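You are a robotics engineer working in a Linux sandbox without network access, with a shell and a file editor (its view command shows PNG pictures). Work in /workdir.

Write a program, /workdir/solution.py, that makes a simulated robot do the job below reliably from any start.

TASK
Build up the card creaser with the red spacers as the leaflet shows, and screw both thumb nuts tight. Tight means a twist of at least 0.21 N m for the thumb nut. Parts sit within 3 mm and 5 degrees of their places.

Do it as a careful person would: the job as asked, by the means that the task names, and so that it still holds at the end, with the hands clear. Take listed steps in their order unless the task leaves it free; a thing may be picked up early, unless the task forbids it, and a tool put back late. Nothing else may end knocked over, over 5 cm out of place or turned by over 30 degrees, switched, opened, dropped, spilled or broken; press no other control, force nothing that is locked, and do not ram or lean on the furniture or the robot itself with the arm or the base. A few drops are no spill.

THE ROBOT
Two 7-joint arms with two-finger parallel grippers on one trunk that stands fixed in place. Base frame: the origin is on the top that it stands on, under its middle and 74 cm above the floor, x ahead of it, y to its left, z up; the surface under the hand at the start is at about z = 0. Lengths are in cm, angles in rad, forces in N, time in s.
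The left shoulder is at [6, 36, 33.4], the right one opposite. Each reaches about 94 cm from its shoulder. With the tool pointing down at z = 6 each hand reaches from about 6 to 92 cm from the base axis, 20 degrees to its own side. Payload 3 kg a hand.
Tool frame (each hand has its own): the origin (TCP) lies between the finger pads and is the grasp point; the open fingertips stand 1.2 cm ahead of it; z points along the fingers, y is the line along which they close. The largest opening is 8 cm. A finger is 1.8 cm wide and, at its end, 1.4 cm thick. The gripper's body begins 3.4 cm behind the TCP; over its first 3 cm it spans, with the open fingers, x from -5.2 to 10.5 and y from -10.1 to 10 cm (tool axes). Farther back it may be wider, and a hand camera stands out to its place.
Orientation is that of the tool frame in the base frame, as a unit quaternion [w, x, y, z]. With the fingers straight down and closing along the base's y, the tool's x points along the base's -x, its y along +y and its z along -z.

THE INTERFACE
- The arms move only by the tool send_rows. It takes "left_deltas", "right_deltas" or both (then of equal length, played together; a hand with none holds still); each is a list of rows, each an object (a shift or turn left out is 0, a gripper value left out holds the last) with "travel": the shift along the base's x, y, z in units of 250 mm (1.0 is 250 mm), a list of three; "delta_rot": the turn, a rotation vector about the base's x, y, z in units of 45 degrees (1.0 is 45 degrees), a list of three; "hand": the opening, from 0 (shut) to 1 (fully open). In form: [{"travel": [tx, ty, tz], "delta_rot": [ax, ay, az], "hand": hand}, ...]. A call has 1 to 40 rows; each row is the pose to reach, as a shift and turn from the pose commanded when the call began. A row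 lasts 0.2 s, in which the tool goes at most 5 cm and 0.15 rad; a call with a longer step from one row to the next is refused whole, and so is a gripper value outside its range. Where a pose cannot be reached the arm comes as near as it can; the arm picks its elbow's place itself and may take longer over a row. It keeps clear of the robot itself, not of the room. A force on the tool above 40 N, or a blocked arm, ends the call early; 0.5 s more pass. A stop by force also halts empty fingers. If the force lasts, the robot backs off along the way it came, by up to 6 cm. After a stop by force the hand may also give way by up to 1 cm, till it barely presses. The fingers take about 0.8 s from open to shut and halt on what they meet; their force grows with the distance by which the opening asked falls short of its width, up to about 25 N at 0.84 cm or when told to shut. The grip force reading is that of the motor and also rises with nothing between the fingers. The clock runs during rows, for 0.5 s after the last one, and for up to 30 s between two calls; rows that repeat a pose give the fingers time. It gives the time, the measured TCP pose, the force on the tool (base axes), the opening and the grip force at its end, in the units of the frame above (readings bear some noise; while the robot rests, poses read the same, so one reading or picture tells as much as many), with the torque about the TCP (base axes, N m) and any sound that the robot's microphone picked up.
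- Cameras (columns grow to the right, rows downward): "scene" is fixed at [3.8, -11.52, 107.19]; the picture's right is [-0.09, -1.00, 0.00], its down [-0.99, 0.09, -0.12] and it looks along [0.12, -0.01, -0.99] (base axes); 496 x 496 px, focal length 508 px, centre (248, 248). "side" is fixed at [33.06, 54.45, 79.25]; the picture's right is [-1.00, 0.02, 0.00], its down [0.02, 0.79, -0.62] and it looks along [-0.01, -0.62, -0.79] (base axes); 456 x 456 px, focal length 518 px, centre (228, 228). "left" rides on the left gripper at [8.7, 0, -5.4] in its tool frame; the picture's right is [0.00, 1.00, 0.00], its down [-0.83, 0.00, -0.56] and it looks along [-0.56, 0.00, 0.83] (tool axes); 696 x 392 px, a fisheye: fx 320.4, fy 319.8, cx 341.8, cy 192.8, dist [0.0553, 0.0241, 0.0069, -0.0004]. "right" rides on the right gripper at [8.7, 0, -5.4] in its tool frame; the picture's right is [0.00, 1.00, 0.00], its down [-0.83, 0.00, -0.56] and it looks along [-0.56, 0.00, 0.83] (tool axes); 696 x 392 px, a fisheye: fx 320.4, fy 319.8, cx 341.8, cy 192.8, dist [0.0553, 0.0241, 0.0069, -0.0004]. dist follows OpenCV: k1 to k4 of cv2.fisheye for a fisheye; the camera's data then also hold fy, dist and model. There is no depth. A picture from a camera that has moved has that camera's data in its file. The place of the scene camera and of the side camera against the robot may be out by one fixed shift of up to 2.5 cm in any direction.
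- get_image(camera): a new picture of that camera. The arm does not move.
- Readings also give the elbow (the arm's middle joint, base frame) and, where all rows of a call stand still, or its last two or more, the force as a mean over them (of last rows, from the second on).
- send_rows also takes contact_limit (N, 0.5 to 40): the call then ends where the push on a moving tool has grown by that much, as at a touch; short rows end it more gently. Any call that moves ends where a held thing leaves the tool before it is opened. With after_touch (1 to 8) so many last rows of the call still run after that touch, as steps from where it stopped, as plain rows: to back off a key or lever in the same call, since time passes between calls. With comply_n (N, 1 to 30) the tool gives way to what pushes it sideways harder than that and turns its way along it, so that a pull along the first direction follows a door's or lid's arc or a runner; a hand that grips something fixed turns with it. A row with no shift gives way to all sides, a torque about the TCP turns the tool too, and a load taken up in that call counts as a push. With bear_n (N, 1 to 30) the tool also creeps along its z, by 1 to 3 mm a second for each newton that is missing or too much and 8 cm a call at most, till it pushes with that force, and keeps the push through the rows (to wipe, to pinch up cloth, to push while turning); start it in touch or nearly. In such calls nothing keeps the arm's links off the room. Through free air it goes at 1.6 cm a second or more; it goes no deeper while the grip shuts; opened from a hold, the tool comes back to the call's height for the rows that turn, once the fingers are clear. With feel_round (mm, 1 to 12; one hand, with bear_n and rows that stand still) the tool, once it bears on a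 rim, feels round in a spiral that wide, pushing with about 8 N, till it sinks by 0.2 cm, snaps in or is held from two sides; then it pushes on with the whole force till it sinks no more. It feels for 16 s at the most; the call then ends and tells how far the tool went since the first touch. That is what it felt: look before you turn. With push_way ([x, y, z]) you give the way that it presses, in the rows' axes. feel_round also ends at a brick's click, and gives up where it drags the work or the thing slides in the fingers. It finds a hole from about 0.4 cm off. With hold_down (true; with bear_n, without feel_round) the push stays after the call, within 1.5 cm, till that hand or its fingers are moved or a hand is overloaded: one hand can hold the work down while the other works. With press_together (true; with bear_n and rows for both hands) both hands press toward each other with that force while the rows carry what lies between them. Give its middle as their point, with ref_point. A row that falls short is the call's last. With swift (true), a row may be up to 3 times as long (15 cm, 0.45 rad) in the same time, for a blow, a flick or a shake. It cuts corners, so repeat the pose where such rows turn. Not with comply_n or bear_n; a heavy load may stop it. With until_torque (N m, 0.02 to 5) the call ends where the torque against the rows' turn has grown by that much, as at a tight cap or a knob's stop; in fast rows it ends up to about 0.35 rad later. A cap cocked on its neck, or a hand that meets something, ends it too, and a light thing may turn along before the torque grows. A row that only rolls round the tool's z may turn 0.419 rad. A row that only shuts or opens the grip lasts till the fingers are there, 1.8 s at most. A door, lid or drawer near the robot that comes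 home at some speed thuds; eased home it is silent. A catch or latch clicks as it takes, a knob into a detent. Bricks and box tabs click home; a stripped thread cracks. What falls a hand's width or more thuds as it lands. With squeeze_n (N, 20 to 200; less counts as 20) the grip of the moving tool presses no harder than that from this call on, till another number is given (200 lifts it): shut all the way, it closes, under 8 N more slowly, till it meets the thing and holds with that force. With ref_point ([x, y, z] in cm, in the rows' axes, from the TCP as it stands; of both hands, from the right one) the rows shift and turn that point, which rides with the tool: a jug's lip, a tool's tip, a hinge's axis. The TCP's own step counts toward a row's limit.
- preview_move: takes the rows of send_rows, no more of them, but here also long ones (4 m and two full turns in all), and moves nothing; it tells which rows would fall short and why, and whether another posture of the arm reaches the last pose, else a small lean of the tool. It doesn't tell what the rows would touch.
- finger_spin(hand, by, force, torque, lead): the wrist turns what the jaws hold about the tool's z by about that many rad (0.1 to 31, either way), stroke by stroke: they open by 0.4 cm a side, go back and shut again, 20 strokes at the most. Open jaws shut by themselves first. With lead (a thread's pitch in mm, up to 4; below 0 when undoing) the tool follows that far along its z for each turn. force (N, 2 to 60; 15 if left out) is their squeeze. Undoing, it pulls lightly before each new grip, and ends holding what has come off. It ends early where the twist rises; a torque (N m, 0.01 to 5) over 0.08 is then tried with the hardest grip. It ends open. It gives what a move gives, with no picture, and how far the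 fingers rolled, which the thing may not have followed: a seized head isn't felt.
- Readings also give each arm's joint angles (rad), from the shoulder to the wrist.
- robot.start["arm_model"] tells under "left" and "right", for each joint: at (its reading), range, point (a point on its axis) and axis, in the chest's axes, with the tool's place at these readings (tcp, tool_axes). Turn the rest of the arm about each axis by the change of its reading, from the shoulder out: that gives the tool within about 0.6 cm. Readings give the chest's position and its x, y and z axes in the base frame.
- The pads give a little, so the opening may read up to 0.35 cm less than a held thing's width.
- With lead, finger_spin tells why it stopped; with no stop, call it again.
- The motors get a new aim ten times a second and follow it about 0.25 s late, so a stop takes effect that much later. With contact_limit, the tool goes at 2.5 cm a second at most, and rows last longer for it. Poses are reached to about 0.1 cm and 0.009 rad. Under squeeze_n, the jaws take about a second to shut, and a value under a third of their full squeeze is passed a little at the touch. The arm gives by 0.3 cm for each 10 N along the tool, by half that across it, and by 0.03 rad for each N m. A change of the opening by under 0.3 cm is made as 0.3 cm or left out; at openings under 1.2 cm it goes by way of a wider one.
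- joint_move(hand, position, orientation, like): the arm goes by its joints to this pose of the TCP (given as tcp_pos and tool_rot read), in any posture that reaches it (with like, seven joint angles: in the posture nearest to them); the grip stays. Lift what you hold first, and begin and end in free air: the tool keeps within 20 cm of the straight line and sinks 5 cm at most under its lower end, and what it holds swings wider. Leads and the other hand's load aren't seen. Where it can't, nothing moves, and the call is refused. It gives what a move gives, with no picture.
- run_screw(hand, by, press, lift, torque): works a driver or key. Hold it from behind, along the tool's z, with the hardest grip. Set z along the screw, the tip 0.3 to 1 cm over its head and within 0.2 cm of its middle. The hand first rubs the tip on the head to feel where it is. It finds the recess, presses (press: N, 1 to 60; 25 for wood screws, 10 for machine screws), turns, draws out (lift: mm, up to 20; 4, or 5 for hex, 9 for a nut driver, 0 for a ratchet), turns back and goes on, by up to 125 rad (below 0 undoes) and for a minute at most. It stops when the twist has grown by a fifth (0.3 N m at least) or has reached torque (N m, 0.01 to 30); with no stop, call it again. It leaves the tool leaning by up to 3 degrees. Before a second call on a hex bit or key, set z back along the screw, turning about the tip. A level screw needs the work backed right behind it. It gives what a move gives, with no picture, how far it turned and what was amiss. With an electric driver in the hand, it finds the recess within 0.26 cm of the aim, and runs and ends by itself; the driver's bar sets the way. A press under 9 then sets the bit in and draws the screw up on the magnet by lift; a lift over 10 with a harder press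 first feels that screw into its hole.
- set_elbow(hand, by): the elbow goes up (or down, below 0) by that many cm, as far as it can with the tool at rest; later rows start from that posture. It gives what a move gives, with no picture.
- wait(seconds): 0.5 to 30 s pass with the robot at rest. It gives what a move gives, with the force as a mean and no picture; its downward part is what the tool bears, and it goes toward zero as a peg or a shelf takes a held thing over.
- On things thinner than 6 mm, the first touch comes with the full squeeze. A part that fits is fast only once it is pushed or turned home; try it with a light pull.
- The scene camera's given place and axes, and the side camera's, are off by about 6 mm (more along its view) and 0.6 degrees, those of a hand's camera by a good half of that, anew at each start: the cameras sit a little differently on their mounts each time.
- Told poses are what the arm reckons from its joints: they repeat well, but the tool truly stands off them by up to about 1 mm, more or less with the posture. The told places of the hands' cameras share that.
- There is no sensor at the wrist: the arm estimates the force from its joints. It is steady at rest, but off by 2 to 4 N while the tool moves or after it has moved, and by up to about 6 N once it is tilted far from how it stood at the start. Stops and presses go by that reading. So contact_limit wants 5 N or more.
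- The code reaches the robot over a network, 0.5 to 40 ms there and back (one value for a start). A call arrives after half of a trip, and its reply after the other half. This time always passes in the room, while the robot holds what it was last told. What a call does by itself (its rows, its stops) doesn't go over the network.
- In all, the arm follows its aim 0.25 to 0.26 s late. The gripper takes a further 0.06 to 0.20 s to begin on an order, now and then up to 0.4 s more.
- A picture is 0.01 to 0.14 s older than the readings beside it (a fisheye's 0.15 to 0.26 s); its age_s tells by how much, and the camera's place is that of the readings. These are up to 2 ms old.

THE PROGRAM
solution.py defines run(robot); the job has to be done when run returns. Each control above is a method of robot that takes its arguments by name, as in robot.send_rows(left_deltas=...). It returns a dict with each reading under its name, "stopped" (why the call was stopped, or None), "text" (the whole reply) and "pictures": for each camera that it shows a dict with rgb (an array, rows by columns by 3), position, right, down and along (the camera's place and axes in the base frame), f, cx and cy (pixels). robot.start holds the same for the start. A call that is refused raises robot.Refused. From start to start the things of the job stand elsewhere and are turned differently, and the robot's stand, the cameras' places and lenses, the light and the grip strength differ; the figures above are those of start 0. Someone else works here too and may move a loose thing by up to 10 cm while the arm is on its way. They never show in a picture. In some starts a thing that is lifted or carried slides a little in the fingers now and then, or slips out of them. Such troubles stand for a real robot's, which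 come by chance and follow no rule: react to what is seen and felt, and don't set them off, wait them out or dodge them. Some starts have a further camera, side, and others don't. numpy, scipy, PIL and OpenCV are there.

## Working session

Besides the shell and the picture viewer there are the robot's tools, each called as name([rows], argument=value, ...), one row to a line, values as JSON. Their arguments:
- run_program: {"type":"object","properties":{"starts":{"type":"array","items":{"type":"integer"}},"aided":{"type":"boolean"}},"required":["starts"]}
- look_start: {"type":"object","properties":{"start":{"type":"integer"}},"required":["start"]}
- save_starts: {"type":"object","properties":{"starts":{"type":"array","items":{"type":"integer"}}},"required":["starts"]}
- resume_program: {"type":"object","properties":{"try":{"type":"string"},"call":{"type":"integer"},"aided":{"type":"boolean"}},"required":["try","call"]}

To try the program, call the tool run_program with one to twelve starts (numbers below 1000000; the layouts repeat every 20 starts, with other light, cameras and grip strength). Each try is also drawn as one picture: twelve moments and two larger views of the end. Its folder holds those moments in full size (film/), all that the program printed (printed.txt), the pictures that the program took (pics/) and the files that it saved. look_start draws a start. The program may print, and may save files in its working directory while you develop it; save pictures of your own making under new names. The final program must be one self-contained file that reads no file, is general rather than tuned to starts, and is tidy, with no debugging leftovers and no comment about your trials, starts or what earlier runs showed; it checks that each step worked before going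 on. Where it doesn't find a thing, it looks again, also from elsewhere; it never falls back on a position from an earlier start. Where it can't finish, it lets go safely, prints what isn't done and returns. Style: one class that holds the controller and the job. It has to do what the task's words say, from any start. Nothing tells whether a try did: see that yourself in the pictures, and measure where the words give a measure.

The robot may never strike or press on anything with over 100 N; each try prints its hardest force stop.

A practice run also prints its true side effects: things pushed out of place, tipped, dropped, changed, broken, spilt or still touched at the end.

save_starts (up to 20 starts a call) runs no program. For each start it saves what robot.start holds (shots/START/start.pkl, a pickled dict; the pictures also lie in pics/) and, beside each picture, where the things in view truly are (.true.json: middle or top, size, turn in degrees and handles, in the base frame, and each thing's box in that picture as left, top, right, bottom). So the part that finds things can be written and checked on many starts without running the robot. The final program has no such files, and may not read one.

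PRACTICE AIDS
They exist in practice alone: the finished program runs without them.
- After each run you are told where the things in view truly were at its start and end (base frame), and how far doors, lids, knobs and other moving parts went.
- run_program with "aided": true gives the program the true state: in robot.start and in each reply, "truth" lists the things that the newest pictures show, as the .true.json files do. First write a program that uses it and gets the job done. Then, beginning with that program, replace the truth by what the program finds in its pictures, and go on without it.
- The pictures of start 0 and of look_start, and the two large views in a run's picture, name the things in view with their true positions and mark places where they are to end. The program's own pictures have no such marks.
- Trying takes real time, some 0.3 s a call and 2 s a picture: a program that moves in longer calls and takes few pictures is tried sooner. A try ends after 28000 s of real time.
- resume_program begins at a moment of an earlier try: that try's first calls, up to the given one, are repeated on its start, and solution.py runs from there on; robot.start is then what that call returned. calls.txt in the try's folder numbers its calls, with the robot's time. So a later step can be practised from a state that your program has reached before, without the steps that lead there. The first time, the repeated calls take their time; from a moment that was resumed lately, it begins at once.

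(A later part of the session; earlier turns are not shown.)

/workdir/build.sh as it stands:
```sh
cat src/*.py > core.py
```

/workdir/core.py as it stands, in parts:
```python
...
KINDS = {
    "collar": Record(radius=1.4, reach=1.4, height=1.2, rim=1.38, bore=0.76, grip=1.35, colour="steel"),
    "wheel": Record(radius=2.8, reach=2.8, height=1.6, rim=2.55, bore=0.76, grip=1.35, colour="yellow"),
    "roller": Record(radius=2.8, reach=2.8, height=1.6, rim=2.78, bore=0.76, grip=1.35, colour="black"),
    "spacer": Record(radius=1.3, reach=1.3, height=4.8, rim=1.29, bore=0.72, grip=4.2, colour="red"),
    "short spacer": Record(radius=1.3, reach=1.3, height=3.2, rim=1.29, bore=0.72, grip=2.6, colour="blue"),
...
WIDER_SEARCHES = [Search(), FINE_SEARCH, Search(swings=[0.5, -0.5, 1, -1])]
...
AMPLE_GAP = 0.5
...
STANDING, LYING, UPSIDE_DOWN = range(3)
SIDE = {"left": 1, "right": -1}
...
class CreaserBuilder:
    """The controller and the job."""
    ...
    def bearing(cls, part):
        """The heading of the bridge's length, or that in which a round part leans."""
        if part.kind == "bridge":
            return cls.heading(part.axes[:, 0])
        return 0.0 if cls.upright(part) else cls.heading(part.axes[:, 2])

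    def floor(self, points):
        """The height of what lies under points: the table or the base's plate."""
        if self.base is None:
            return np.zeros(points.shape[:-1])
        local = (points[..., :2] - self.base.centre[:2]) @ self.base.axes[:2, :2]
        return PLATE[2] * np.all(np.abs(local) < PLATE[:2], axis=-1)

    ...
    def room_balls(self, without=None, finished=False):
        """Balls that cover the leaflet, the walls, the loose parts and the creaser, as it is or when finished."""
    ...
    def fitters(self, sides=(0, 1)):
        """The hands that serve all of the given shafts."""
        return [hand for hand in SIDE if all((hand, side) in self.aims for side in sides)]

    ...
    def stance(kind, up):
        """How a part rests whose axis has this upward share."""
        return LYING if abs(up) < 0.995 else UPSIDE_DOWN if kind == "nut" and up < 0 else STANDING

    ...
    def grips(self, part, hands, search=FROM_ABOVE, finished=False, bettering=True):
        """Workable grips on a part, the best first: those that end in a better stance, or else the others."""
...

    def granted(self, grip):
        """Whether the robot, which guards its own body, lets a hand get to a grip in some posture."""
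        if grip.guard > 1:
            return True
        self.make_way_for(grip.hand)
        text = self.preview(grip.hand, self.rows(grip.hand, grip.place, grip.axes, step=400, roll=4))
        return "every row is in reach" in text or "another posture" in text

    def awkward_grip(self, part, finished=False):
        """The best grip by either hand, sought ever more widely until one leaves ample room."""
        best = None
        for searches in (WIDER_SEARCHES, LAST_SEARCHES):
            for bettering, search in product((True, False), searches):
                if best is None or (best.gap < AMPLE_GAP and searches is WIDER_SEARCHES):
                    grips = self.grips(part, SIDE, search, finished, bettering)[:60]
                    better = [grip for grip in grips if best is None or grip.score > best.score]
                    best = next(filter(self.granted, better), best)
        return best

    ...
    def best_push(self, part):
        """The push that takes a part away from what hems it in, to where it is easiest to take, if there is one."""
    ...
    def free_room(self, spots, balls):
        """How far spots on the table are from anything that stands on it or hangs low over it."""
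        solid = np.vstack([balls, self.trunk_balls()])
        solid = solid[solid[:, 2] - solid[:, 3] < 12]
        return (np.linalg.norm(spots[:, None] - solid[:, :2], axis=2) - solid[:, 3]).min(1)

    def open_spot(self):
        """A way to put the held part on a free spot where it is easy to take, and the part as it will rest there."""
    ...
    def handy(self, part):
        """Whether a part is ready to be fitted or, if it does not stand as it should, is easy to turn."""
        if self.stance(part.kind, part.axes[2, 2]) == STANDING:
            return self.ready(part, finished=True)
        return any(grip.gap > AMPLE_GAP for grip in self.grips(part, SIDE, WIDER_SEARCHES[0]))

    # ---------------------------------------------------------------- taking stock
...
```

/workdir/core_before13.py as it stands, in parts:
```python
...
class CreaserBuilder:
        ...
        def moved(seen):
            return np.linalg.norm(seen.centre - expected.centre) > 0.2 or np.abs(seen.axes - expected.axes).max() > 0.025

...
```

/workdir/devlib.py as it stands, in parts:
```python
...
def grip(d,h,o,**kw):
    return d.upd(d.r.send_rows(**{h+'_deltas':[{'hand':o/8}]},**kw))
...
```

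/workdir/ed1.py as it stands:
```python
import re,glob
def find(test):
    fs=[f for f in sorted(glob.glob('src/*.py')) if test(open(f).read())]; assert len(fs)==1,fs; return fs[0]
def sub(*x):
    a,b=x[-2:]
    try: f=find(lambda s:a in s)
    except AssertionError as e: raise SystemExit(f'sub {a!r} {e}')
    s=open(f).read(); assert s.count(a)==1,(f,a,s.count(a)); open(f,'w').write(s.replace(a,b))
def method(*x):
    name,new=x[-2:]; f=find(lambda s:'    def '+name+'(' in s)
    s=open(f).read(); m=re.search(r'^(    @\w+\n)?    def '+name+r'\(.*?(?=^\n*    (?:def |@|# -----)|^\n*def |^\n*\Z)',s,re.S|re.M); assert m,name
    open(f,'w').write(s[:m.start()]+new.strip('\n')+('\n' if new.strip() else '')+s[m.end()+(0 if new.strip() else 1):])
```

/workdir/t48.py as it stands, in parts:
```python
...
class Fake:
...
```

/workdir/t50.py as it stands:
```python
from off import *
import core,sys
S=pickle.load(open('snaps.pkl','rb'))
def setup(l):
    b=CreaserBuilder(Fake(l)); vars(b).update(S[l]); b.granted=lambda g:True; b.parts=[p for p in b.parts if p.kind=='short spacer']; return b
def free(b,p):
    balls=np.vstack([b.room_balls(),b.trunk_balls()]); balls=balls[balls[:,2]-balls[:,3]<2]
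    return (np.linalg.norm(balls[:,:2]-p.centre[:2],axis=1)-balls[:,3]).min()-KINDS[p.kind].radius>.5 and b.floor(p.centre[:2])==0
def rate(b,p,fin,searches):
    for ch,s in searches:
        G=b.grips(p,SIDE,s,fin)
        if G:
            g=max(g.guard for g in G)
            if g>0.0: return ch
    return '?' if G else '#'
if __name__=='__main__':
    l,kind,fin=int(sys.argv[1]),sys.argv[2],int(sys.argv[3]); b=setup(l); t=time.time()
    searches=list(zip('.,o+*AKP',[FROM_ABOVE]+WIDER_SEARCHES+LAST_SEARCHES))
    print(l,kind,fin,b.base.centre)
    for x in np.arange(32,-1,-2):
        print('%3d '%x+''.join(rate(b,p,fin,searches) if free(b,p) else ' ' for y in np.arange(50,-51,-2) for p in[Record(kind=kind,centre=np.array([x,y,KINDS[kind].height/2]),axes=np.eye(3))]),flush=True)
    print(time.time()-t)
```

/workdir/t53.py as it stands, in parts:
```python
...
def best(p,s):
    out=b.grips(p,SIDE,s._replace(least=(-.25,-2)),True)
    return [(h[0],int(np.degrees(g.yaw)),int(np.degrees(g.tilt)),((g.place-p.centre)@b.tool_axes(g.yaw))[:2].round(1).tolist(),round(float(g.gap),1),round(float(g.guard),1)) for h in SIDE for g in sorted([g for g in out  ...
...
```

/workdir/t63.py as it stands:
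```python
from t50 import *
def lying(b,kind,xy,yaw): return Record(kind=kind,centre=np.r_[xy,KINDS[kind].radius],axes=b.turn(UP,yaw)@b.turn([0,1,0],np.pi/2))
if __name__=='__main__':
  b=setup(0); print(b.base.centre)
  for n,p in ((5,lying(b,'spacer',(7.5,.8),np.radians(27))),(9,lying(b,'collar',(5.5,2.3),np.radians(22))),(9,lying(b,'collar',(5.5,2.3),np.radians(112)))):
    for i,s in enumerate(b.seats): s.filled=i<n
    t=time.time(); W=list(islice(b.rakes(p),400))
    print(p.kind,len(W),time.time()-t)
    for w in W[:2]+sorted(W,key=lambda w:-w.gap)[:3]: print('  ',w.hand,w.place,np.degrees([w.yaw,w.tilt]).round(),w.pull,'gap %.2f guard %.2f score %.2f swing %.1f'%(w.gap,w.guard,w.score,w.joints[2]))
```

View /workdir/m233.png

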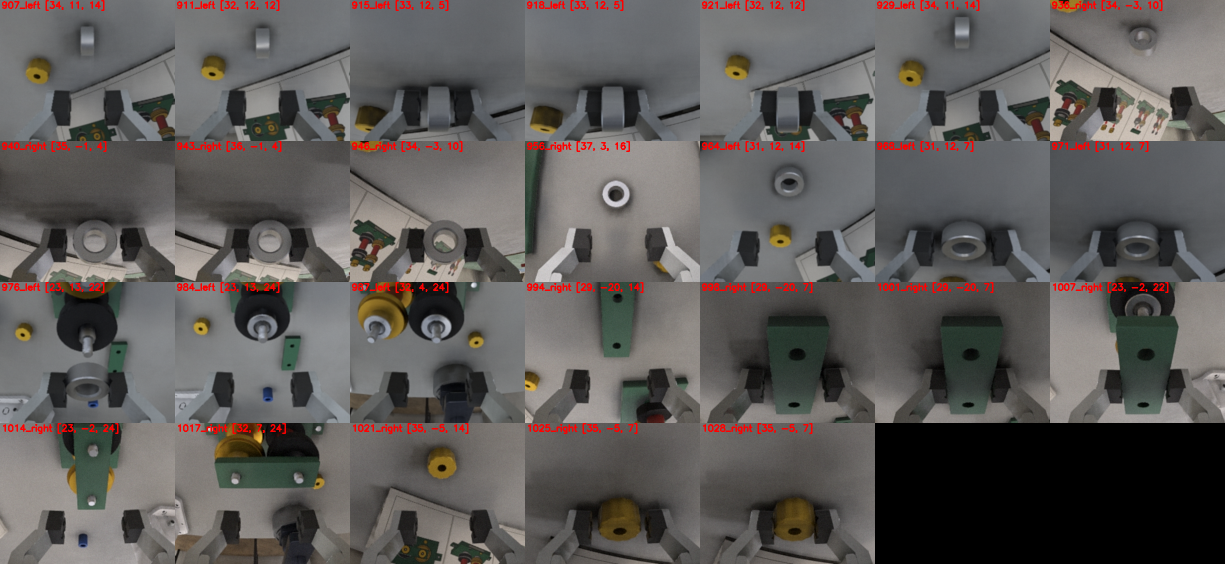

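```bash
cd /workdir && cat > ed39.py <<'EOF'
from ed1 import *
sub('''        """The best grip by either hand, sought ever more widely until one leaves ample room."""
''','''        """The best grip by either hand, sought ever more widely until one leaves ample room.

        A part that can be turned where it lies is not merely moved.
        """
''')
sub('''                if best is None or (best.gap < AMPLE_GAP and searches is WIDER_SEARCHES):
''','''                if best is None or (best.gap < AMPLE_GAP and searches is WIDER_SEARCHES
                                    and (bettering or not self.turnable(part, AMPLE_GAP / 2, finished))):
''')
sub('''    def granted(self, grip):
''','''    def turnable(self, part, gap, finished=False):
        """Whether a plain grip that leads to a better stance has this much room to spare."""
        return any(grip.gap > gap for grip in self.grips(part, SIDE, WIDER_SEARCHES[0], finished))

    def granted(self, grip):
''')
sub('''        return any(grip.gap > AMPLE_GAP for grip in self.grips(part, SIDE, WIDER_SEARCHES[0]))
''','''        return self.turnable(part, AMPLE_GAP)
''')
EOF
python ed39.py && sh build.sh && awk 'length>120' core.py; cat > t70.py <<'EOF'
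from t63 import *
import importlib.util
rng=np.random.default_rng(int(sys.argv[1])); tot=[]
for trial in range(int(sys.argv[2])):
    l=[0,1,2,5,6,7,8,9,10,11,13,14,15,17,18,19][rng.integers(16)]
    b=CreaserBuilder(Fake(l)); vars(b).update(pickle.loads(pickle.dumps(S[l]))); b.granted=lambda g:True
    n=int(rng.integers(0,13)); kind=b.seats[n].kind
    if kind=='bridge': continue
    for i,s in enumerate(b.seats):
        s.filled=i<n
        if i<=n: b.parts.pop(next(k for k,p in enumerate(b.parts) if p.kind==s.kind))
    while True:
        xy=np.array([rng.uniform(4,52),rng.uniform(-45,45)]); p=lying(b,kind,xy,rng.uniform(0,2*np.pi))
        if .3<b.free_room(xy[None],b.room_balls())[0]-KINDS[kind].radius<3.5 and b.floor(xy)==0: break
    b.parts.append(p); out=f'L{l} n{n} {kind} {xy}'
    for k in range(7):
        if b.stance(kind,p.axes[2,2])==STANDING and b.grips(p,b.fitters(b.seats[n].sides)): out+=' READY'; break
        g=b.awkward_grip(p)
        if g is None: out+=' none'; break
        b.parts=[q for q in b.parts if q is not p]
        b.held=Record(kind=kind,hand=g.hand,centre=(p.centre-g.place)@g.axes,axes=g.axes.T@p.axes,width=g.width)
        b.pose=lambda hand,g=g:(g.place,g.axes)
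        way,p=b.open_spot(); b.held=None; p.centre=p.centre+np.r_[rng.normal(0,.15,2),0]; b.parts.append(p)
        out+=f' -{g.gap:.1f}->{b.stance(kind,p.axes[2,2])}'
    print(out,flush=True)
EOF
export OMP_NUM_THREADS=1; (timeout 500 python t70.py 1 40 > t70a.txt 2>&1 &); timeout 500 python t70.py 2 40 > t70b.txt 2>&1; sleep 20; cat t70a.txt t70b.txt | awk '{n=gsub(/->/,"->"); print n, $NF}' | sort | uniq -c; cat t70a.txt t70b.txt | awk '{n=gsub(/->/,"->"); if(n>2||$NF!="READY") print}'
```

```text
     10 0 none
     31 1 READY
     30 2 READY
L0 n1 collar [13.2  27.21] none
L8 n0 collar [ 10.13 -24.97] none
L14 n1 collar [  9.02 -26.83] none
L14 n12 nut [ 13.42 -29.54] none
L10 n2 wheel [18.22 38.45] none
L8 n12 nut [ 16.85 -21.65] none
L11 n5 spacer [ 15.11 -39.12] none
L7 n4 spacer [14.51 39.59] none
L17 n2 wheel [ 16.34 -30.68] none
L15 n8 collar [46.33 -5.51] none
```

```bash
cd /workdir && cp core.py final6.py && mkdir -p src_final6 && cp src/*.py src_final6/ && cp final6.py solution.py && python - <<'EOF'
s=open('t70.py').read()
s=s.replace("if g is None: out+=' none'; break","""if g is None:
            w=b.best_push(p)
            if w is None: out+=' none'; break
            L=np.linalg.norm(w.stroke); p.centre=p.centre+w.stroke*(1-.6/L); out+=f' push{p.centre[:2]}'; continue""")
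s=s.replace("out=f'L{l} n{n} {kind} {xy}'","out=f'L{l} n{n} {kind} {xy} ax{np.degrees(b.bearing(p)):.0f} room {b.free_room(xy[None],b.room_balls(without=p))[0]:.1f}'")
open('t71.py','w').write(s)
EOF
export OMP_NUM_THREADS=1; (timeout 1500 python t71.py 1 60 > t71a.txt 2>&1 &); (timeout 1500 python t71.py 2 60 > t71b.txt 2>&1 &)
```

```text
(no output)
```

run_program(starts=[244,245,246,247,248,249,250,251,253,254,256,258])

```text
start 244: the program ran to its end; ended at 1483 s after 807 calls; force stops 0; side effects: none; picture: runs/063_start244/film.png
truly, at the start (base frame, cm): steel collar middle [29.0, -31.4, 0.6], turned 141.0 degrees; creasing wheel middle [35.0, -0.3, 0.8], turned 175.0 degrees; long spacer middle [23.6, 12.2, 2.4], turned -92.0 degrees; creasing wheel middle [23.2, 27.0, 0.8], turned -29.0 degrees; steel collar middle [46.4, 20.1, 0.6], turned -54.0 degrees; steel collar middle [29.5, -25.1, 0.6], turned -76.0 degrees; rubber roller middle [7.4, -19.3, 0.8], turned -79.0 degrees; long spacer middle [33.4, -43.1, 2.4], turned 23.0 degrees; rubber roller middle [17.3, -28.8, 0.8], turned -8.0 degrees; steel collar middle [14.0, -4.8, 0.6], turned 123.0 degrees; shaft bridge middle [48.6, -40.2, 0.5], turned -44.0 degrees; thumb nut middle [40.0, -25.3, 0.9], turned -5.0 degrees; thumb nut middle [32.2, 9.0, 0.9], turned 46.0 degrees; creaser leaflet middle [57.4, -10.8, 13.3], turned -89.0 degrees; short spacer middle [25.0, -45.0, 1.6], turned -90.0 degrees
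truly, at the end (base frame, cm): steel collar middle [23.5, -10.1, 11.2], turned 136.0 degrees; creasing wheel middle [23.5, -10.2, 3.4], turned 176.0 degrees; long spacer middle [23.5, -10.2, 6.6], turned -75.0 degrees; creasing wheel middle [23.5, -10.1, 9.8], turned 34.0 degrees; steel collar middle [23.5, -15.9, 2.0], turned -84.0 degrees; steel collar middle [23.5, -10.1, 2.0], turned -68.0 degrees; rubber roller middle [23.5, -15.8, 3.4], turned -107.0 degrees; long spacer middle [23.5, -15.9, 6.6], turned -165.0 degrees; rubber roller middle [23.5, -15.9, 9.8], turned 35.0 degrees; steel collar middle [23.5, -15.9, 11.2], turned 53.0 degrees; shaft bridge middle [23.5, -12.9, 12.4], turned 90.0 degrees; thumb nut middle [23.5, -15.9, 13.8], turned -164.0 degrees; thumb nut middle [23.5, -10.2, 13.8], turned -66.0 degrees
Setback: the roller slipped out of the fingers.
Setback: the collar slipped out of the fingers.
Setback: the bridge slipped out of the fingers.
The creaser is built and both nuts are tight.

start 245: the program ran to its end; ended at 1232 s after 681 calls; force stops 0; side effects: none; picture: runs/063_start245/film.png
truly, at the start (base frame, cm): steel collar middle [29.7, 8.5, 0.6], turned -47.0 degrees; creasing wheel middle [11.3, 5.5, 0.8], turned 179.0 degrees; long spacer middle [38.8, 28.8, 2.4], turned 48.0 degrees; creasing wheel middle [32.1, 31.4, 0.8], turned 177.0 degrees; steel collar middle [32.8, 3.1, 0.6], turned 173.0 degrees; steel collar middle [23.8, -20.5, 0.6], turned -41.0 degrees; rubber roller middle [32.3, -29.3, 0.8], turned -72.0 degrees; long spacer middle [22.2, -29.2, 2.4], turned 98.0 degrees; rubber roller middle [47.4, -32.4, 0.8], turned 121.0 degrees; steel collar middle [30.5, -5.3, 0.6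], turned -132.0 degrees; shaft bridge middle [33.2, -16.5, 0.5], turned -75.0 degrees; thumb nut middle [41.9, -2.0, 0.9], turned -176.0 degrees; thumb nut middle [15.0, -19.7, 0.9], turned 105.0 degrees; creaser leaflet middle [57.2, 1.2, 13.3], turned -87.0 degrees; short spacer middle [25.0, -35.0, 1.6], turned -90.0 degrees
truly, at the end (base frame, cm): steel collar middle [23.5, -0.1, 11.2], turned 27.0 degrees; creasing wheel middle [23.5, -0.2, 9.8], turned -152.0 degrees; long spacer middle [23.5, -0.1, 6.6], turned 41.0 degrees; creasing wheel middle [23.5, -0.2, 3.4], turned -106.0 degrees; steel collar middle [23.5, -0.1, 2.0], turned -158.0 degrees; steel collar middle [23.5, -5.8, 11.2], turned -11.0 degrees; rubber roller middle [23.5, -5.8, 3.4], turned -22.0 degrees; long spacer middle [23.5, -5.9, 6.6], turned 44.0 degrees; rubber roller middle [23.5, -5.8, 9.8], turned 166.0 degrees; steel collar middle [23.5, -5.9, 2.0], turned -47.0 degrees; shaft bridge middle [23.5, -3.0, 12.4], turned -90.0 degrees; thumb nut middle [23.5, -0.2, 13.8], turned 163.0 degrees; thumb nut middle [23.5, -5.9, 13.8], turned -47.0 degrees
Setback: the spacer slipped out of the fingers.
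Setback: the wheel slipped out of the fingers.
The creaser is built and both nuts are tight.

start 246: the program ran to its end; ended at 1017 s after 546 calls; force stops 0; side effects: none; picture: runs/063_start246/film.png
truly, at the start (base frame, cm): steel collar middle [42.9, 9.3, 0.6], turned -168.0 degrees; creasing wheel middle [10.5, 1.2, 0.8], turned 166.0 degrees; long spacer middle [27.3, 23.1, 2.4], turned -35.0 degrees; creasing wheel middle [39.8, 23.6, 0.8], turned 141.0 degrees; steel collar middle [15.9, -16.5, 0.6], turned -104.0 degrees; steel collar middle [32.7, -22.3, 0.6], turned -99.0 degrees; rubber roller middle [26.0, -26.4, 0.8], turned -96.0 degrees; long spacer middle [22.4, -14.1, 2.4], turned 49.0 degrees; rubber roller middle [39.7, -27.5, 0.8], turned -161.0 degrees; steel collar middle [32.2, -15.9, 0.6], turned -160.0 degrees; shaft bridge middle [37.3, 3.3, 0.5], turned -176.0 degrees; thumb nut middle [17.9, 18.1, 0.9], turned 1.0 degrees; thumb nut middle [35.9, -43.8, 0.9], turned 119.0 degrees; creaser leaflet middle [58.6, 8.4, 13.3], turned -88.0 degrees; short spacer middle [25.0, -35.0, 1.6], turned -90.0 degrees
truly, at the end (base frame, cm): steel collar middle [23.5, -0.2, 11.2], turned 117.0 degrees; creasing wheel middle [23.5, -0.2, 3.4], turned 112.0 degrees; long spacer middle [23.5, -5.9, 6.6], turned -47.0 degrees; creasing wheel middle [23.5, -0.2, 9.8], turned -159.0 degrees; steel collar middle [23.5, -5.9, 2.0], turned -77.0 degrees; steel collar middle [23.5, -5.9, 11.2], turned -84.0 degrees; rubber roller middle [23.5, -5.9, 9.8], turned -140.0 degrees; long spacer middle [23.5, -0.2, 6.6], turned 93.0 degrees; rubber roller middle [23.5, -5.8, 3.4], turned -162.0 degrees; steel collar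 middle [23.5, -0.1, 2.0], turned -113.0 degrees; shaft bridge middle [23.5, -3.0, 12.4], turned -90.0 degrees; thumb nut middle [23.5, -0.2, 13.8], turned -108.0 degrees; thumb nut middle [23.5, -5.8, 13.8], turned 113.0 degrees
The creaser is built and both nuts are tight.

start 247: the program ran to its end; ended at 1191 s after 649 calls; force stops 0; side effects: none; picture: runs/063_start247/film.png
truly, at the start (base frame, cm): steel collar middle [35.2, 0.4, 0.6], turned 132.0 degrees; creasing wheel middle [7.5, 23.0, 0.8], turned 152.0 degrees; long spacer middle [28.5, 34.3, 2.4], turned 3.0 degrees; creasing wheel middle [22.6, 16.7, 0.8], turned 154.0 degrees; steel collar middle [38.2, 25.6, 0.6], turned 30.0 degrees; steel collar middle [37.1, -8.3, 0.6], turned 160.0 degrees; rubber roller middle [5.9, -13.0, 0.8], turned -68.0 degrees; long spacer middle [40.9, -44.5, 2.4], turned 70.0 degrees; rubber roller middle [10.6, -0.3, 0.8], turned 140.0 degrees; steel collar middle [41.9, -17.8, 0.6], turned 115.0 degrees; shaft bridge middle [33.2, -26.0, 0.5], turned 127.0 degrees; thumb nut middle [36.0, -13.8, 0.9], turned -5.0 degrees; thumb nut middle [15.2, -25.4, 0.9], turned 73.0 degrees; creaser leaflet middle [57.0, -7.3, 13.3], turned -89.0 degrees; short spacer middle [25.0, -35.0, 1.6], turned -90.0 degrees
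truly, at the end (base frame, cm): steel collar middle [23.5, -0.1, 2.0], turned 93.0 degrees; creasing wheel middle [23.5, -0.1, 9.8], turned -156.0 degrees; long spacer middle [23.5, -5.8, 6.6], turned -73.0 degrees; creasing wheel middle [23.5, -0.1, 3.4], turned 139.0 degrees; steel collar middle [23.5, -5.9, 11.2], turned 15.0 degrees; steel collar middle [23.5, -5.9, 2.0], turned 163.0 degrees; rubber roller middle [23.5, -5.9, 9.8], turned 97.0 degrees; long spacer middle [23.5, -0.2, 6.6], turned 126.0 degrees; rubber roller middle [23.5, -5.8, 3.4], turned 126.0 degrees; steel collar middle [23.5, -0.2, 11.2], turned -169.0 degrees; shaft bridge middle [23.5, -3.0, 12.4], turned 90.0 degrees; thumb nut middle [23.5, -0.1, 13.8], turned -103.0 degrees; thumb nut middle [23.5, -5.8, 13.8], turned 141.0 degrees
Setback: the collar slipped out of the fingers.
The creaser is built and both nuts are tight.

start 248: the program ran to its end; ended at 1141 s after 612 calls; force stops 0; side effects: none; picture: runs/063_start248/film.png
truly, at the start (base frame, cm): steel collar middle [38.4, -1.4, 0.6], turned 107.0 degrees; creasing wheel middle [23.3, 11.3, 0.8], turned 1.0 degrees; long spacer middle [33.6, 17.5, 2.4], turned 90.0 degrees; creasing wheel middle [11.3, -13.0, 0.8], turned -83.0 degrees; steel collar middle [32.1, -10.9, 0.6], turned -82.0 degrees; steel collar middle [23.1, 1.5, 0.6], turned 34.0 degrees; rubber roller middle [42.4, -43.4, 0.8], turned -173.0 degrees; long spacer middle [32.8, -36.9, 2.4], turned 96.0 degrees; rubber roller middle [32.3, -28.1, 0.8], turned -15.0 degrees; steel collar middle [32.4, -0.2, 0.6], turned -161.0 degrees; shaft bridge middle [20.5, -33.4, 0.5], turned -169.0 degrees; thumb nut middle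 [44.9, 17.6, 0.9], turned 16.0 degrees; thumb nut middle [16.5, 4.1, 0.9], turned -50.0 degrees; creaser leaflet middle [57.6, -14.5, 13.3], turned -91.0 degrees; short spacer middle [25.0, -45.0, 1.6], turned -90.0 degrees
truly, at the end (base frame, cm): steel collar middle [23.5, -15.8, 11.2], turned 62.0 degrees; creasing wheel middle [23.5, -10.1, 3.4], turned -26.0 degrees; long spacer middle [23.5, -10.1, 6.6], turned 75.0 degrees; creasing wheel middle [23.5, -10.2, 9.8], turned 172.0 degrees; steel collar middle [23.5, -10.1, 2.0], turned -15.0 degrees; steel collar middle [23.5, -15.9, 2.0], turned 37.0 degrees; rubber roller middle [23.5, -15.8, 9.8], turned 127.0 degrees; long spacer middle [23.5, -15.9, 6.6], turned 96.0 degrees; rubber roller middle [23.5, -15.8, 3.4], turned 4.0 degrees; steel collar middle [23.5, -10.1, 11.2], turned -162.0 degrees; shaft bridge middle [23.5, -13.0, 12.4], turned 90.0 degrees; thumb nut middle [23.5, -15.8, 13.8], turned -112.0 degrees; thumb nut middle [23.5, -10.1, 13.8], turned -114.0 degrees
Setback: the wheel is no longer where it was.
The creaser is built and both nuts are tight.

start 249: the program ran to its end; ended at 1024 s after 541 calls; force stops 0; side effects: none; picture: runs/063_start249/film.png
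truly, at the start (base frame, cm): steel collar middle [29.9, -17.4, 0.6], turned -40.0 degrees; creasing wheel middle [19.9, 17.4, 0.8], turned -87.0 degrees; long spacer middle [20.9, 9.7, 2.4], turned -143.0 degrees; creasing wheel middle [45.8, 32.0, 0.8], turned -175.0 degrees; steel collar middle [32.6, 10.4, 0.6], turned -128.0 degrees; steel collar middle [35.0, -9.2, 0.6], turned 79.0 degrees; rubber roller middle [37.1, -31.5, 0.8], turned 13.0 degrees; long spacer middle [49.6, -33.0, 2.4], turned -20.0 degrees; rubber roller middle [13.2, -16.4, 0.8], turned 96.0 degrees; steel collar middle [14.3, 2.6, 0.6], turned 81.0 degrees; shaft bridge middle [40.4, 21.1, 0.5], turned -135.0 degrees; thumb nut middle [21.5, -28.5, 0.9], turned 68.0 degrees; thumb nut middle [40.9, -18.2, 0.9], turned 103.0 degrees; creaser leaflet middle [57.0, -5.6, 13.3], turned -92.0 degrees; short spacer middle [25.0, 29.0, 1.6], turned -90.0 degrees
truly, at the end (base frame, cm): steel collar middle [23.5, -5.9, 11.2], turned -25.0 degrees; creasing wheel middle [23.5, -0.2, 3.4], turned -56.0 degrees; long spacer middle [23.5, -0.1, 6.6], turned 172.0 degrees; creasing wheel middle [23.5, -0.2, 9.8], turned -175.0 degrees; steel collar middle [23.5, -0.1, 11.2], turned -128.0 degrees; steel collar middle [23.5, -5.9, 2.0], turned 63.0 degrees; rubber roller middle [23.5, -5.9, 9.8], turned 28.0 degrees; long spacer middle [23.5, -5.9, 6.6], turned -5.0 degrees; rubber roller middle [23.5, -5.9, 3.4], turned 125.0 degrees; steel collar middle [23.5, -0.2, 2.0], turned 132.0 degrees; shaft bridge middle [23.5, -3.1, 12.4], turned -90.0 degrees; thumb nut middle [23.5, -5.9, 13.8], turned -60.0 degrees; thumb nut middle [23.5, -0.2, 13.8], turned 82.0 degrees
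The creaser is built and both nuts are tight.

start 250: the program ran to its end; ended at 1135 s after 603 calls; force stops 0; side effects: none; picture: runs/063_start250/film.png
truly, at the start (base frame, cm): steel collar middle [22.3, -12.7, 0.6], turned 174.0 degrees; creasing wheel middle [16.5, 21.3, 0.8], turned 153.0 degrees; long spacer middle [23.7, 32.7, 2.4], turned 28.0 degrees; creasing wheel middle [39.2, 33.5, 0.8], turned 155.0 degrees; steel collar middle [31.5, 38.3, 0.6], turned 176.0 degrees; steel collar middle [35.5, -4.8, 0.6], turned -46.0 degrees; rubber roller middle [13.3, -7.0, 0.8], turned 34.0 degrees; long spacer middle [14.9, 11.1, 2.4], turned 165.0 degrees; rubber roller middle [31.2, -12.9, 0.8], turned -105.0 degrees; steel collar middle [40.7, -8.3, 0.6], turned -101.0 degrees; shaft bridge middle [36.7, 8.9, 0.5], turned -11.0 degrees; thumb nut middle [34.4, 2.9, 0.9], turned -88.0 degrees; thumb nut middle [26.9, -19.8, 0.9], turned -120.0 degrees; creaser leaflet middle [58.5, 13.0, 13.3], turned -87.0 degrees; short spacer middle [25.0, -25.0, 1.6], turned -90.0 degrees
truly, at the end (base frame, cm): steel collar middle [23.5, 4.1, 2.0], turned -164.0 degrees; creasing wheel middle [23.5, 9.9, 3.4], turned 85.0 degrees; long spacer middle [23.5, 4.2, 6.6], turned 13.0 degrees; creasing wheel middle [23.5, 9.8, 9.8], turned 138.0 degrees; steel collar middle [23.5, 4.2, 11.2], turned 161.0 degrees; steel collar middle [23.5, 9.9, 2.0], turned -31.0 degrees; rubber roller middle [23.5, 4.1, 9.8], turned -86.0 degrees; long spacer middle [23.5, 9.9, 6.6], turned 135.0 degrees; rubber roller middle [23.5, 4.1, 3.4], turned -104.0 degrees; steel collar middle [23.5, 9.9, 11.2], turned -71.0 degrees; shaft bridge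 middle [23.6, 7.0, 12.4], turned -90.0 degrees; thumb nut middle [23.5, 9.8, 13.8], turned 97.0 degrees; thumb nut middle [23.5, 4.1, 13.8], turned 154.0 degrees
Setback: the wheel slipped out of the fingers.
The creaser is built and both nuts are tight.

start 251: the program ran to its end; ended at 1114 s after 632 calls; force stops 0; side effects: none; picture: runs/063_start251/film.png
truly, at the start (base frame, cm): steel collar middle [36.8, 5.3, 0.6], turned 71.0 degrees; creasing wheel middle [5.9, 14.1, 0.8], turned -53.0 degrees; long spacer middle [32.4, 19.4, 2.4], turned -1.0 degrees; creasing wheel middle [35.7, -4.4, 0.8], turned 109.0 degrees; steel collar middle [10.9, 2.1, 0.6], turned -26.0 degrees; steel collar middle [12.9, -5.0, 0.6], turned 96.0 degrees; rubber roller middle [27.5, -24.8, 0.8], turned -136.0 degrees; long spacer middle [17.3, -15.8, 2.4], turned 104.0 degrees; rubber roller middle [37.6, -17.2, 0.8], turned 37.0 degrees; steel collar middle [14.0, -23.3, 0.6], turned 11.0 degrees; shaft bridge middle [9.8, -12.6, 0.5], turned 134.0 degrees; thumb nut middle [36.6, 34.8, 0.9], turned -138.0 degrees; thumb nut middle [16.7, 10.9, 0.9], turned -165.0 degrees; creaser leaflet middle [55.9, -2.7, 13.3], turned -89.0 degrees; short spacer middle [25.0, -35.0, 1.6], turned -90.0 degrees
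truly, at the end (base frame, cm): steel collar middle [23.5, -5.9, 2.0], turned 26.0 degrees; creasing wheel middle [23.5, -0.2, 9.8], turned -69.0 degrees; long spacer middle [23.5, -5.8, 6.6], turned -16.0 degrees; creasing wheel middle [23.5, -0.2, 3.4], turned 79.0 degrees; steel collar middle [23.5, -0.1, 11.2], turned -145.0 degrees; steel collar middle [23.5, -0.1, 2.0], turned 160.0 degrees; rubber roller middle [23.5, -5.9, 9.8], turned -122.0 degrees; long spacer middle [23.5, -0.1, 6.6], turned 105.0 degrees; rubber roller middle [23.5, -5.8, 3.4], turned -23.0 degrees; steel collar middle [23.5, -5.8, 11.2], turned -3.0 degrees; shaft bridge middle [23.5, -2.9, 12.4], turned -90.0 degrees; thumb nut middle [23.5, -5.9, 13.8], turned 114.0 degrees; thumb nut middle [23.5, -0.2, 13.8], turned 102.0 degrees
The creaser is built and both nuts are tight.

start 253: the program ran to its end; ended at 1241 s after 722 calls; force stops 0; side effects: none; picture: runs/063_start253/film.png
truly, at the start (base frame, cm): steel collar middle [12.0, 12.5, 0.6], turned -158.0 degrees; creasing wheel middle [40.6, 28.5, 0.8], turned 156.0 degrees; long spacer middle [15.9, 29.7, 2.4], turned -74.0 degrees; creasing wheel middle [32.6, 45.0, 0.8], turned -46.0 degrees; steel collar middle [26.9, 26.7, 0.6], turned 81.0 degrees; steel collar middle [17.3, -30.0, 0.6], turned 140.0 degrees; rubber roller middle [35.8, 15.7, 0.8], turned 153.0 degrees; long spacer middle [23.0, -20.0, 2.4], turned -11.0 degrees; rubber roller middle [42.0, -11.8, 0.8], turned 137.0 degrees; steel collar middle [8.2, -15.2, 0.6], turned -95.0 degrees; shaft bridge middle [31.4, 0.4, 0.5], turned -105.0 degrees; thumb nut middle [42.6, -0.6, 0.9], turned 144.0 degrees; thumb nut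 middle [12.7, -3.3, 0.9], turned -162.0 degrees; short spacer middle [25.0, 39.0, 1.6], turned -90.0 degrees; creaser leaflet middle [57.0, 17.5, 13.3], turned -87.0 degrees
truly, at the end (base frame, cm): steel collar middle [23.5, 9.8, 2.0], turned 110.0 degrees; creasing wheel middle [23.5, 9.8, 3.4], turned -131.0 degrees; long spacer middle [23.5, 4.1, 6.6], turned 105.0 degrees; creasing wheel middle [23.5, 9.9, 9.8], turned 179.0 degrees; steel collar middle [23.5, 4.1, 2.0], turned 106.0 degrees; steel collar middle [23.5, 4.1, 11.2], turned 135.0 degrees; rubber roller middle [23.5, 4.1, 3.4], turned 166.0 degrees; long spacer middle [23.5, 9.8, 6.6], turned 65.0 degrees; rubber roller middle [23.5, 4.1, 9.8], turned 135.0 degrees; steel collar middle [23.5, 9.9, 11.2], turned 145.0 degrees; shaft bridge middle [23.4, 7.0, 12.4], turned -90.0 degrees; thumb nut middle [23.5, 9.8, 13.8], turned 116.0 degrees; thumb nut middle [23.5, 4.1, 13.8], turned -49.0 degrees
The creaser is built and both nuts are tight.

start 254: the program ran to its end; ended at 1320 s after 738 calls; force stops 0; side effects: none; picture: runs/063_start254/film.png
truly, at the start (base frame, cm): steel collar middle [21.3, -26.9, 0.6], turned 158.0 degrees; creasing wheel middle [24.3, 4.5, 0.8], turned -173.0 degrees; long spacer middle [43.0, 11.3, 2.4], turned 13.0 degrees; creasing wheel middle [31.2, 27.9, 0.8], turned -84.0 degrees; steel collar middle [33.8, -37.0, 0.6], turned 173.0 degrees; steel collar middle [12.2, -21.1, 0.6], turned 70.0 degrees; rubber roller middle [24.2, -34.9, 0.8], turned 44.0 degrees; long spacer middle [35.9, -29.6, 2.4], turned -125.0 degrees; rubber roller middle [36.2, -6.6, 0.8], turned 119.0 degrees; steel collar middle [4.6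, -15.5, 0.6], turned -50.0 degrees; shaft bridge middle [33.8, -45.0, 0.5], turned -133.0 degrees; thumb nut middle [29.6, 15.0, 0.9], turned 92.0 degrees; thumb nut middle [11.7, -5.2, 0.9], turned -159.0 degrees; creaser leaflet middle [57.8, -13.7, 13.3], turned -92.0 degrees; short spacer middle [25.0, -45.0, 1.6], turned -90.0 degrees
truly, at the end (base frame, cm): steel collar middle [23.5, -15.9, 11.2], turned 10.0 degrees; creasing wheel middle [23.5, -10.1, 3.4], turned -173.0 degrees; long spacer middle [23.5, -15.8, 6.6], turned -1.0 degrees; creasing wheel middle [23.5, -10.1, 9.8], turned -133.0 degrees; steel collar middle [23.5, -15.9, 2.0], turned -67.0 degrees; steel collar middle [23.5, -10.1, 2.0], turned 0.0 degrees; rubber roller middle [23.5, -15.8, 9.8], turned 29.0 degrees; long spacer middle [23.5, -10.1, 6.6], turned -108.0 degrees; rubber roller middle [23.5, -15.9, 3.4], turned 135.0 degrees; steel collar middle [23.5, -10.1, 11.2], turned -44.0 degrees; shaft bridge middle [23.5, -12.9, 12.4], turned -90.0 degrees; thumb nut middle [23.5, -10.2, 13.8], turned -36.0 degrees; thumb nut middle [23.5, -15.8, 13.8], turned -2.0 degrees
Setback: the wheel slipped out of the fingers.
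The creaser is built and both nuts are tight.

start 256: the program ran to its end; ended at 1091 s after 591 calls; force stops 0; side effects: none; picture: runs/063_start256/film.png
truly, at the start (base frame, cm): steel collar middle [11.4, 22.4, 0.6], turned -65.0 degrees; creasing wheel middle [40.7, 17.9, 0.8], turned -73.0 degrees; long spacer middle [20.4, 26.4, 2.4], turned -163.0 degrees; creasing wheel middle [31.3, 22.0, 0.8], turned -84.0 degrees; steel collar middle [41.6, -14.0, 0.6], turned 32.0 degrees; steel collar middle [39.4, -6.7, 0.6], turned -105.0 degrees; rubber roller middle [25.2, -21.4, 0.8], turned -138.0 degrees; long spacer middle [32.3, -26.1, 2.4], turned 89.0 degrees; rubber roller middle [12.6, -4.3, 0.8], turned -56.0 degrees; steel collar middle [27.2, 10.3, 0.6], turned 153.0 degrees; shaft bridge middle [8.6, -12.3, 0.5], turned 10.0 degrees; thumb nut middle [35.9, -13.9, 0.9], turned 34.0 degrees; thumb nut middle [34.0, -19.4, 0.9], turned 98.0 degrees; creaser leaflet middle [57.9, 1.6, 13.3], turned -96.0 degrees
truly, at the end (base frame, cm): steel collar middle [23.5, -5.8, 11.2], turned -79.0 degrees; creasing wheel middle [23.5, -0.2, 9.8], turned -118.0 degrees; long spacer middle [23.5, -5.9, 6.6], turned 45.0 degrees; creasing wheel middle [23.5, -0.1, 3.4], turned -100.0 degrees; steel collar middle [23.5, -0.2, 11.2], turned 106.0 degrees; steel collar middle [23.5, -5.9, 2.0], turned -45.0 degrees; rubber roller middle [23.5, -5.8, 9.8], turned -123.0 degrees; long spacer middle [23.5, -0.2, 6.6], turned 103.0 degrees; rubber roller middle [23.5, -5.8, 3.4], turned 33.0 degrees; steel collar middle [23.5, -0.2, 2.0], turned 138.0 degrees; shaft bridge middle [23.5, -3.0, 12.4], turned -90.0 degrees; thumb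 nut middle [23.5, -0.2, 13.8], turned -65.0 degrees; thumb nut middle [23.5, -5.8, 13.8], turned 12.0 degrees
Setback: the spacer is not between the fingers.
The creaser is built and both nuts are tight.

start 258: the program ran to its end; ended at 1151 s after 634 calls; force stops 0; side effects: none; picture: runs/063_start258/film.png
truly, at the start (base frame, cm): steel collar middle [29.2, 10.2, 0.6], turned -13.0 degrees; creasing wheel middle [10.0, 12.8, 0.8], turned 152.0 degrees; long spacer middle [35.5, 16.0, 2.4], turned 167.0 degrees; creasing wheel middle [44.8, 20.8, 0.8], turned 169.0 degrees; steel collar middle [38.9, -30.2, 0.6], turned -73.0 degrees; steel collar middle [12.6, 4.1, 0.6], turned -179.0 degrees; rubber roller middle [37.9, -18.6, 0.8], turned -123.0 degrees; long spacer middle [14.5, -23.5, 2.4], turned -128.0 degrees; rubber roller middle [26.1, -27.6, 0.8], turned 75.0 degrees; steel collar middle [3.1, -19.0, 0.6], turned 75.0 degrees; shaft bridge middle [31.3, -5.4, 0.5], turned 113.0 degrees; thumb nut middle [42.7, 0.3, 0.9], turned 7.0 degrees; thumb nut middle [10.3, -12.4, 0.9], turned 155.0 degrees; creaser leaflet middle [58.3, -6.3, 13.3], turned -88.0 degrees; short spacer middle [25.0, 19.0, 1.6], turned -90.0 degrees; short spacer middle [25.0, -45.0, 1.6], turned -90.0 degrees
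truly, at the end (base frame, cm): steel collar middle [23.5, -10.2, 2.0], turned -13.0 degrees; creasing wheel middle [23.5, -10.1, 9.8], turned 17.0 degrees; long spacer middle [23.5, -10.2, 6.6], turned 152.0 degrees; creasing wheel middle [23.5, -10.2, 3.4], turned 108.0 degrees; steel collar middle [23.5, -15.8, 2.0], turned -56.0 degrees; steel collar middle [23.5, -10.1, 11.2], turned 136.0 degrees; rubber roller middle [23.5, -15.9, 3.4], turned -124.0 degrees; long spacer middle [23.5, -15.9, 6.6], turned -158.0 degrees; rubber roller middle [23.5, -15.9, 9.8], turned 30.0 degrees; steel collar middle [23.5, -15.9, 11.2], turned -59.0 degrees; shaft bridge middle [23.4, -13.0, 12.4], turned 90.0 degrees; thumb nut middle [23.5, -10.2, 13.8], turned -164.0 degrees; thumb nut middle [23.5, -15.9, 13.8], turned -33.0 degrees
The creaser is built and both nuts are tight.
```

```bash
cd /workdir && cat t71a.txt t71b.txt | wc -l; cat t71a.txt t71b.txt | grep -E "push|none" | cut -c1-170; cat runs/063_*/printed.txt | sort | uniq -c
```

```text
107
L0 n1 collar [13.2  27.21] ax69 room 3.5 push[17.87 29.91] push[19.27 35.13] --0.1->1 -3.1->0 READY
L14 n12 nut [13.66 43.94] ax-87 room 3.5 push[10.96 48.62] -0.9->1 -10.1->0 READY
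L8 n12 nut [ 16.69 -19.05] ax35 room 1.8 push[ 16.69 -24.45] push[ 18.64 -27.83] -0.6->1 -0.9->0 READY
L0 n8 collar [ 15.36 -41.84] ax-83 room 3.5 push[ 15.36 -45.74] -0.2->1 -6.3->0 READY
L14 n12 nut [12.89 29.41] ax-72 room 2.0 none
L14 n1 collar [  9.02 -26.83] ax-42 room 2.2 none
L14 n12 nut [ 13.42 -29.54] ax65 room 2.3 none
L10 n2 wheel [18.22 38.45] ax-78 room 5.0 none
L8 n12 nut [ 16.85 -21.65] ax152 room 2.2 push[ 11.64 -20.25] -1.1->1 -0.9->0 READY
L5 n12 nut [ 16.34 -30.68] ax64 room 4.1 push[ 16.34 -25.28] -0.9->0 READY
L15 n8 collar [46.33 -5.51] ax-135 room 2.1 push[42.51 -9.33] -0.8->0 READY
L1 n11 nut [15.96  8.51] ax67 room 2.6 push[14.56 13.72] -1.1->1 -0.7->0 READY
L9 n1 collar [ 14.9  -31.36] ax-133 room 2.5 none
      1 Setback: the bridge slipped out of the fingers.
      2 Setback: the collar slipped out of the fingers.
      1 Setback: the roller slipped out of the fingers.
      1 Setback: the spacer is not between the fingers.
      1 Setback: the spacer slipped out of the fingers.
      1 Setback: the wheel is no longer where it was.
      3 Setback: the wheel slipped out of the fingers.
     12 The creaser is built and both nuts are tight.
```

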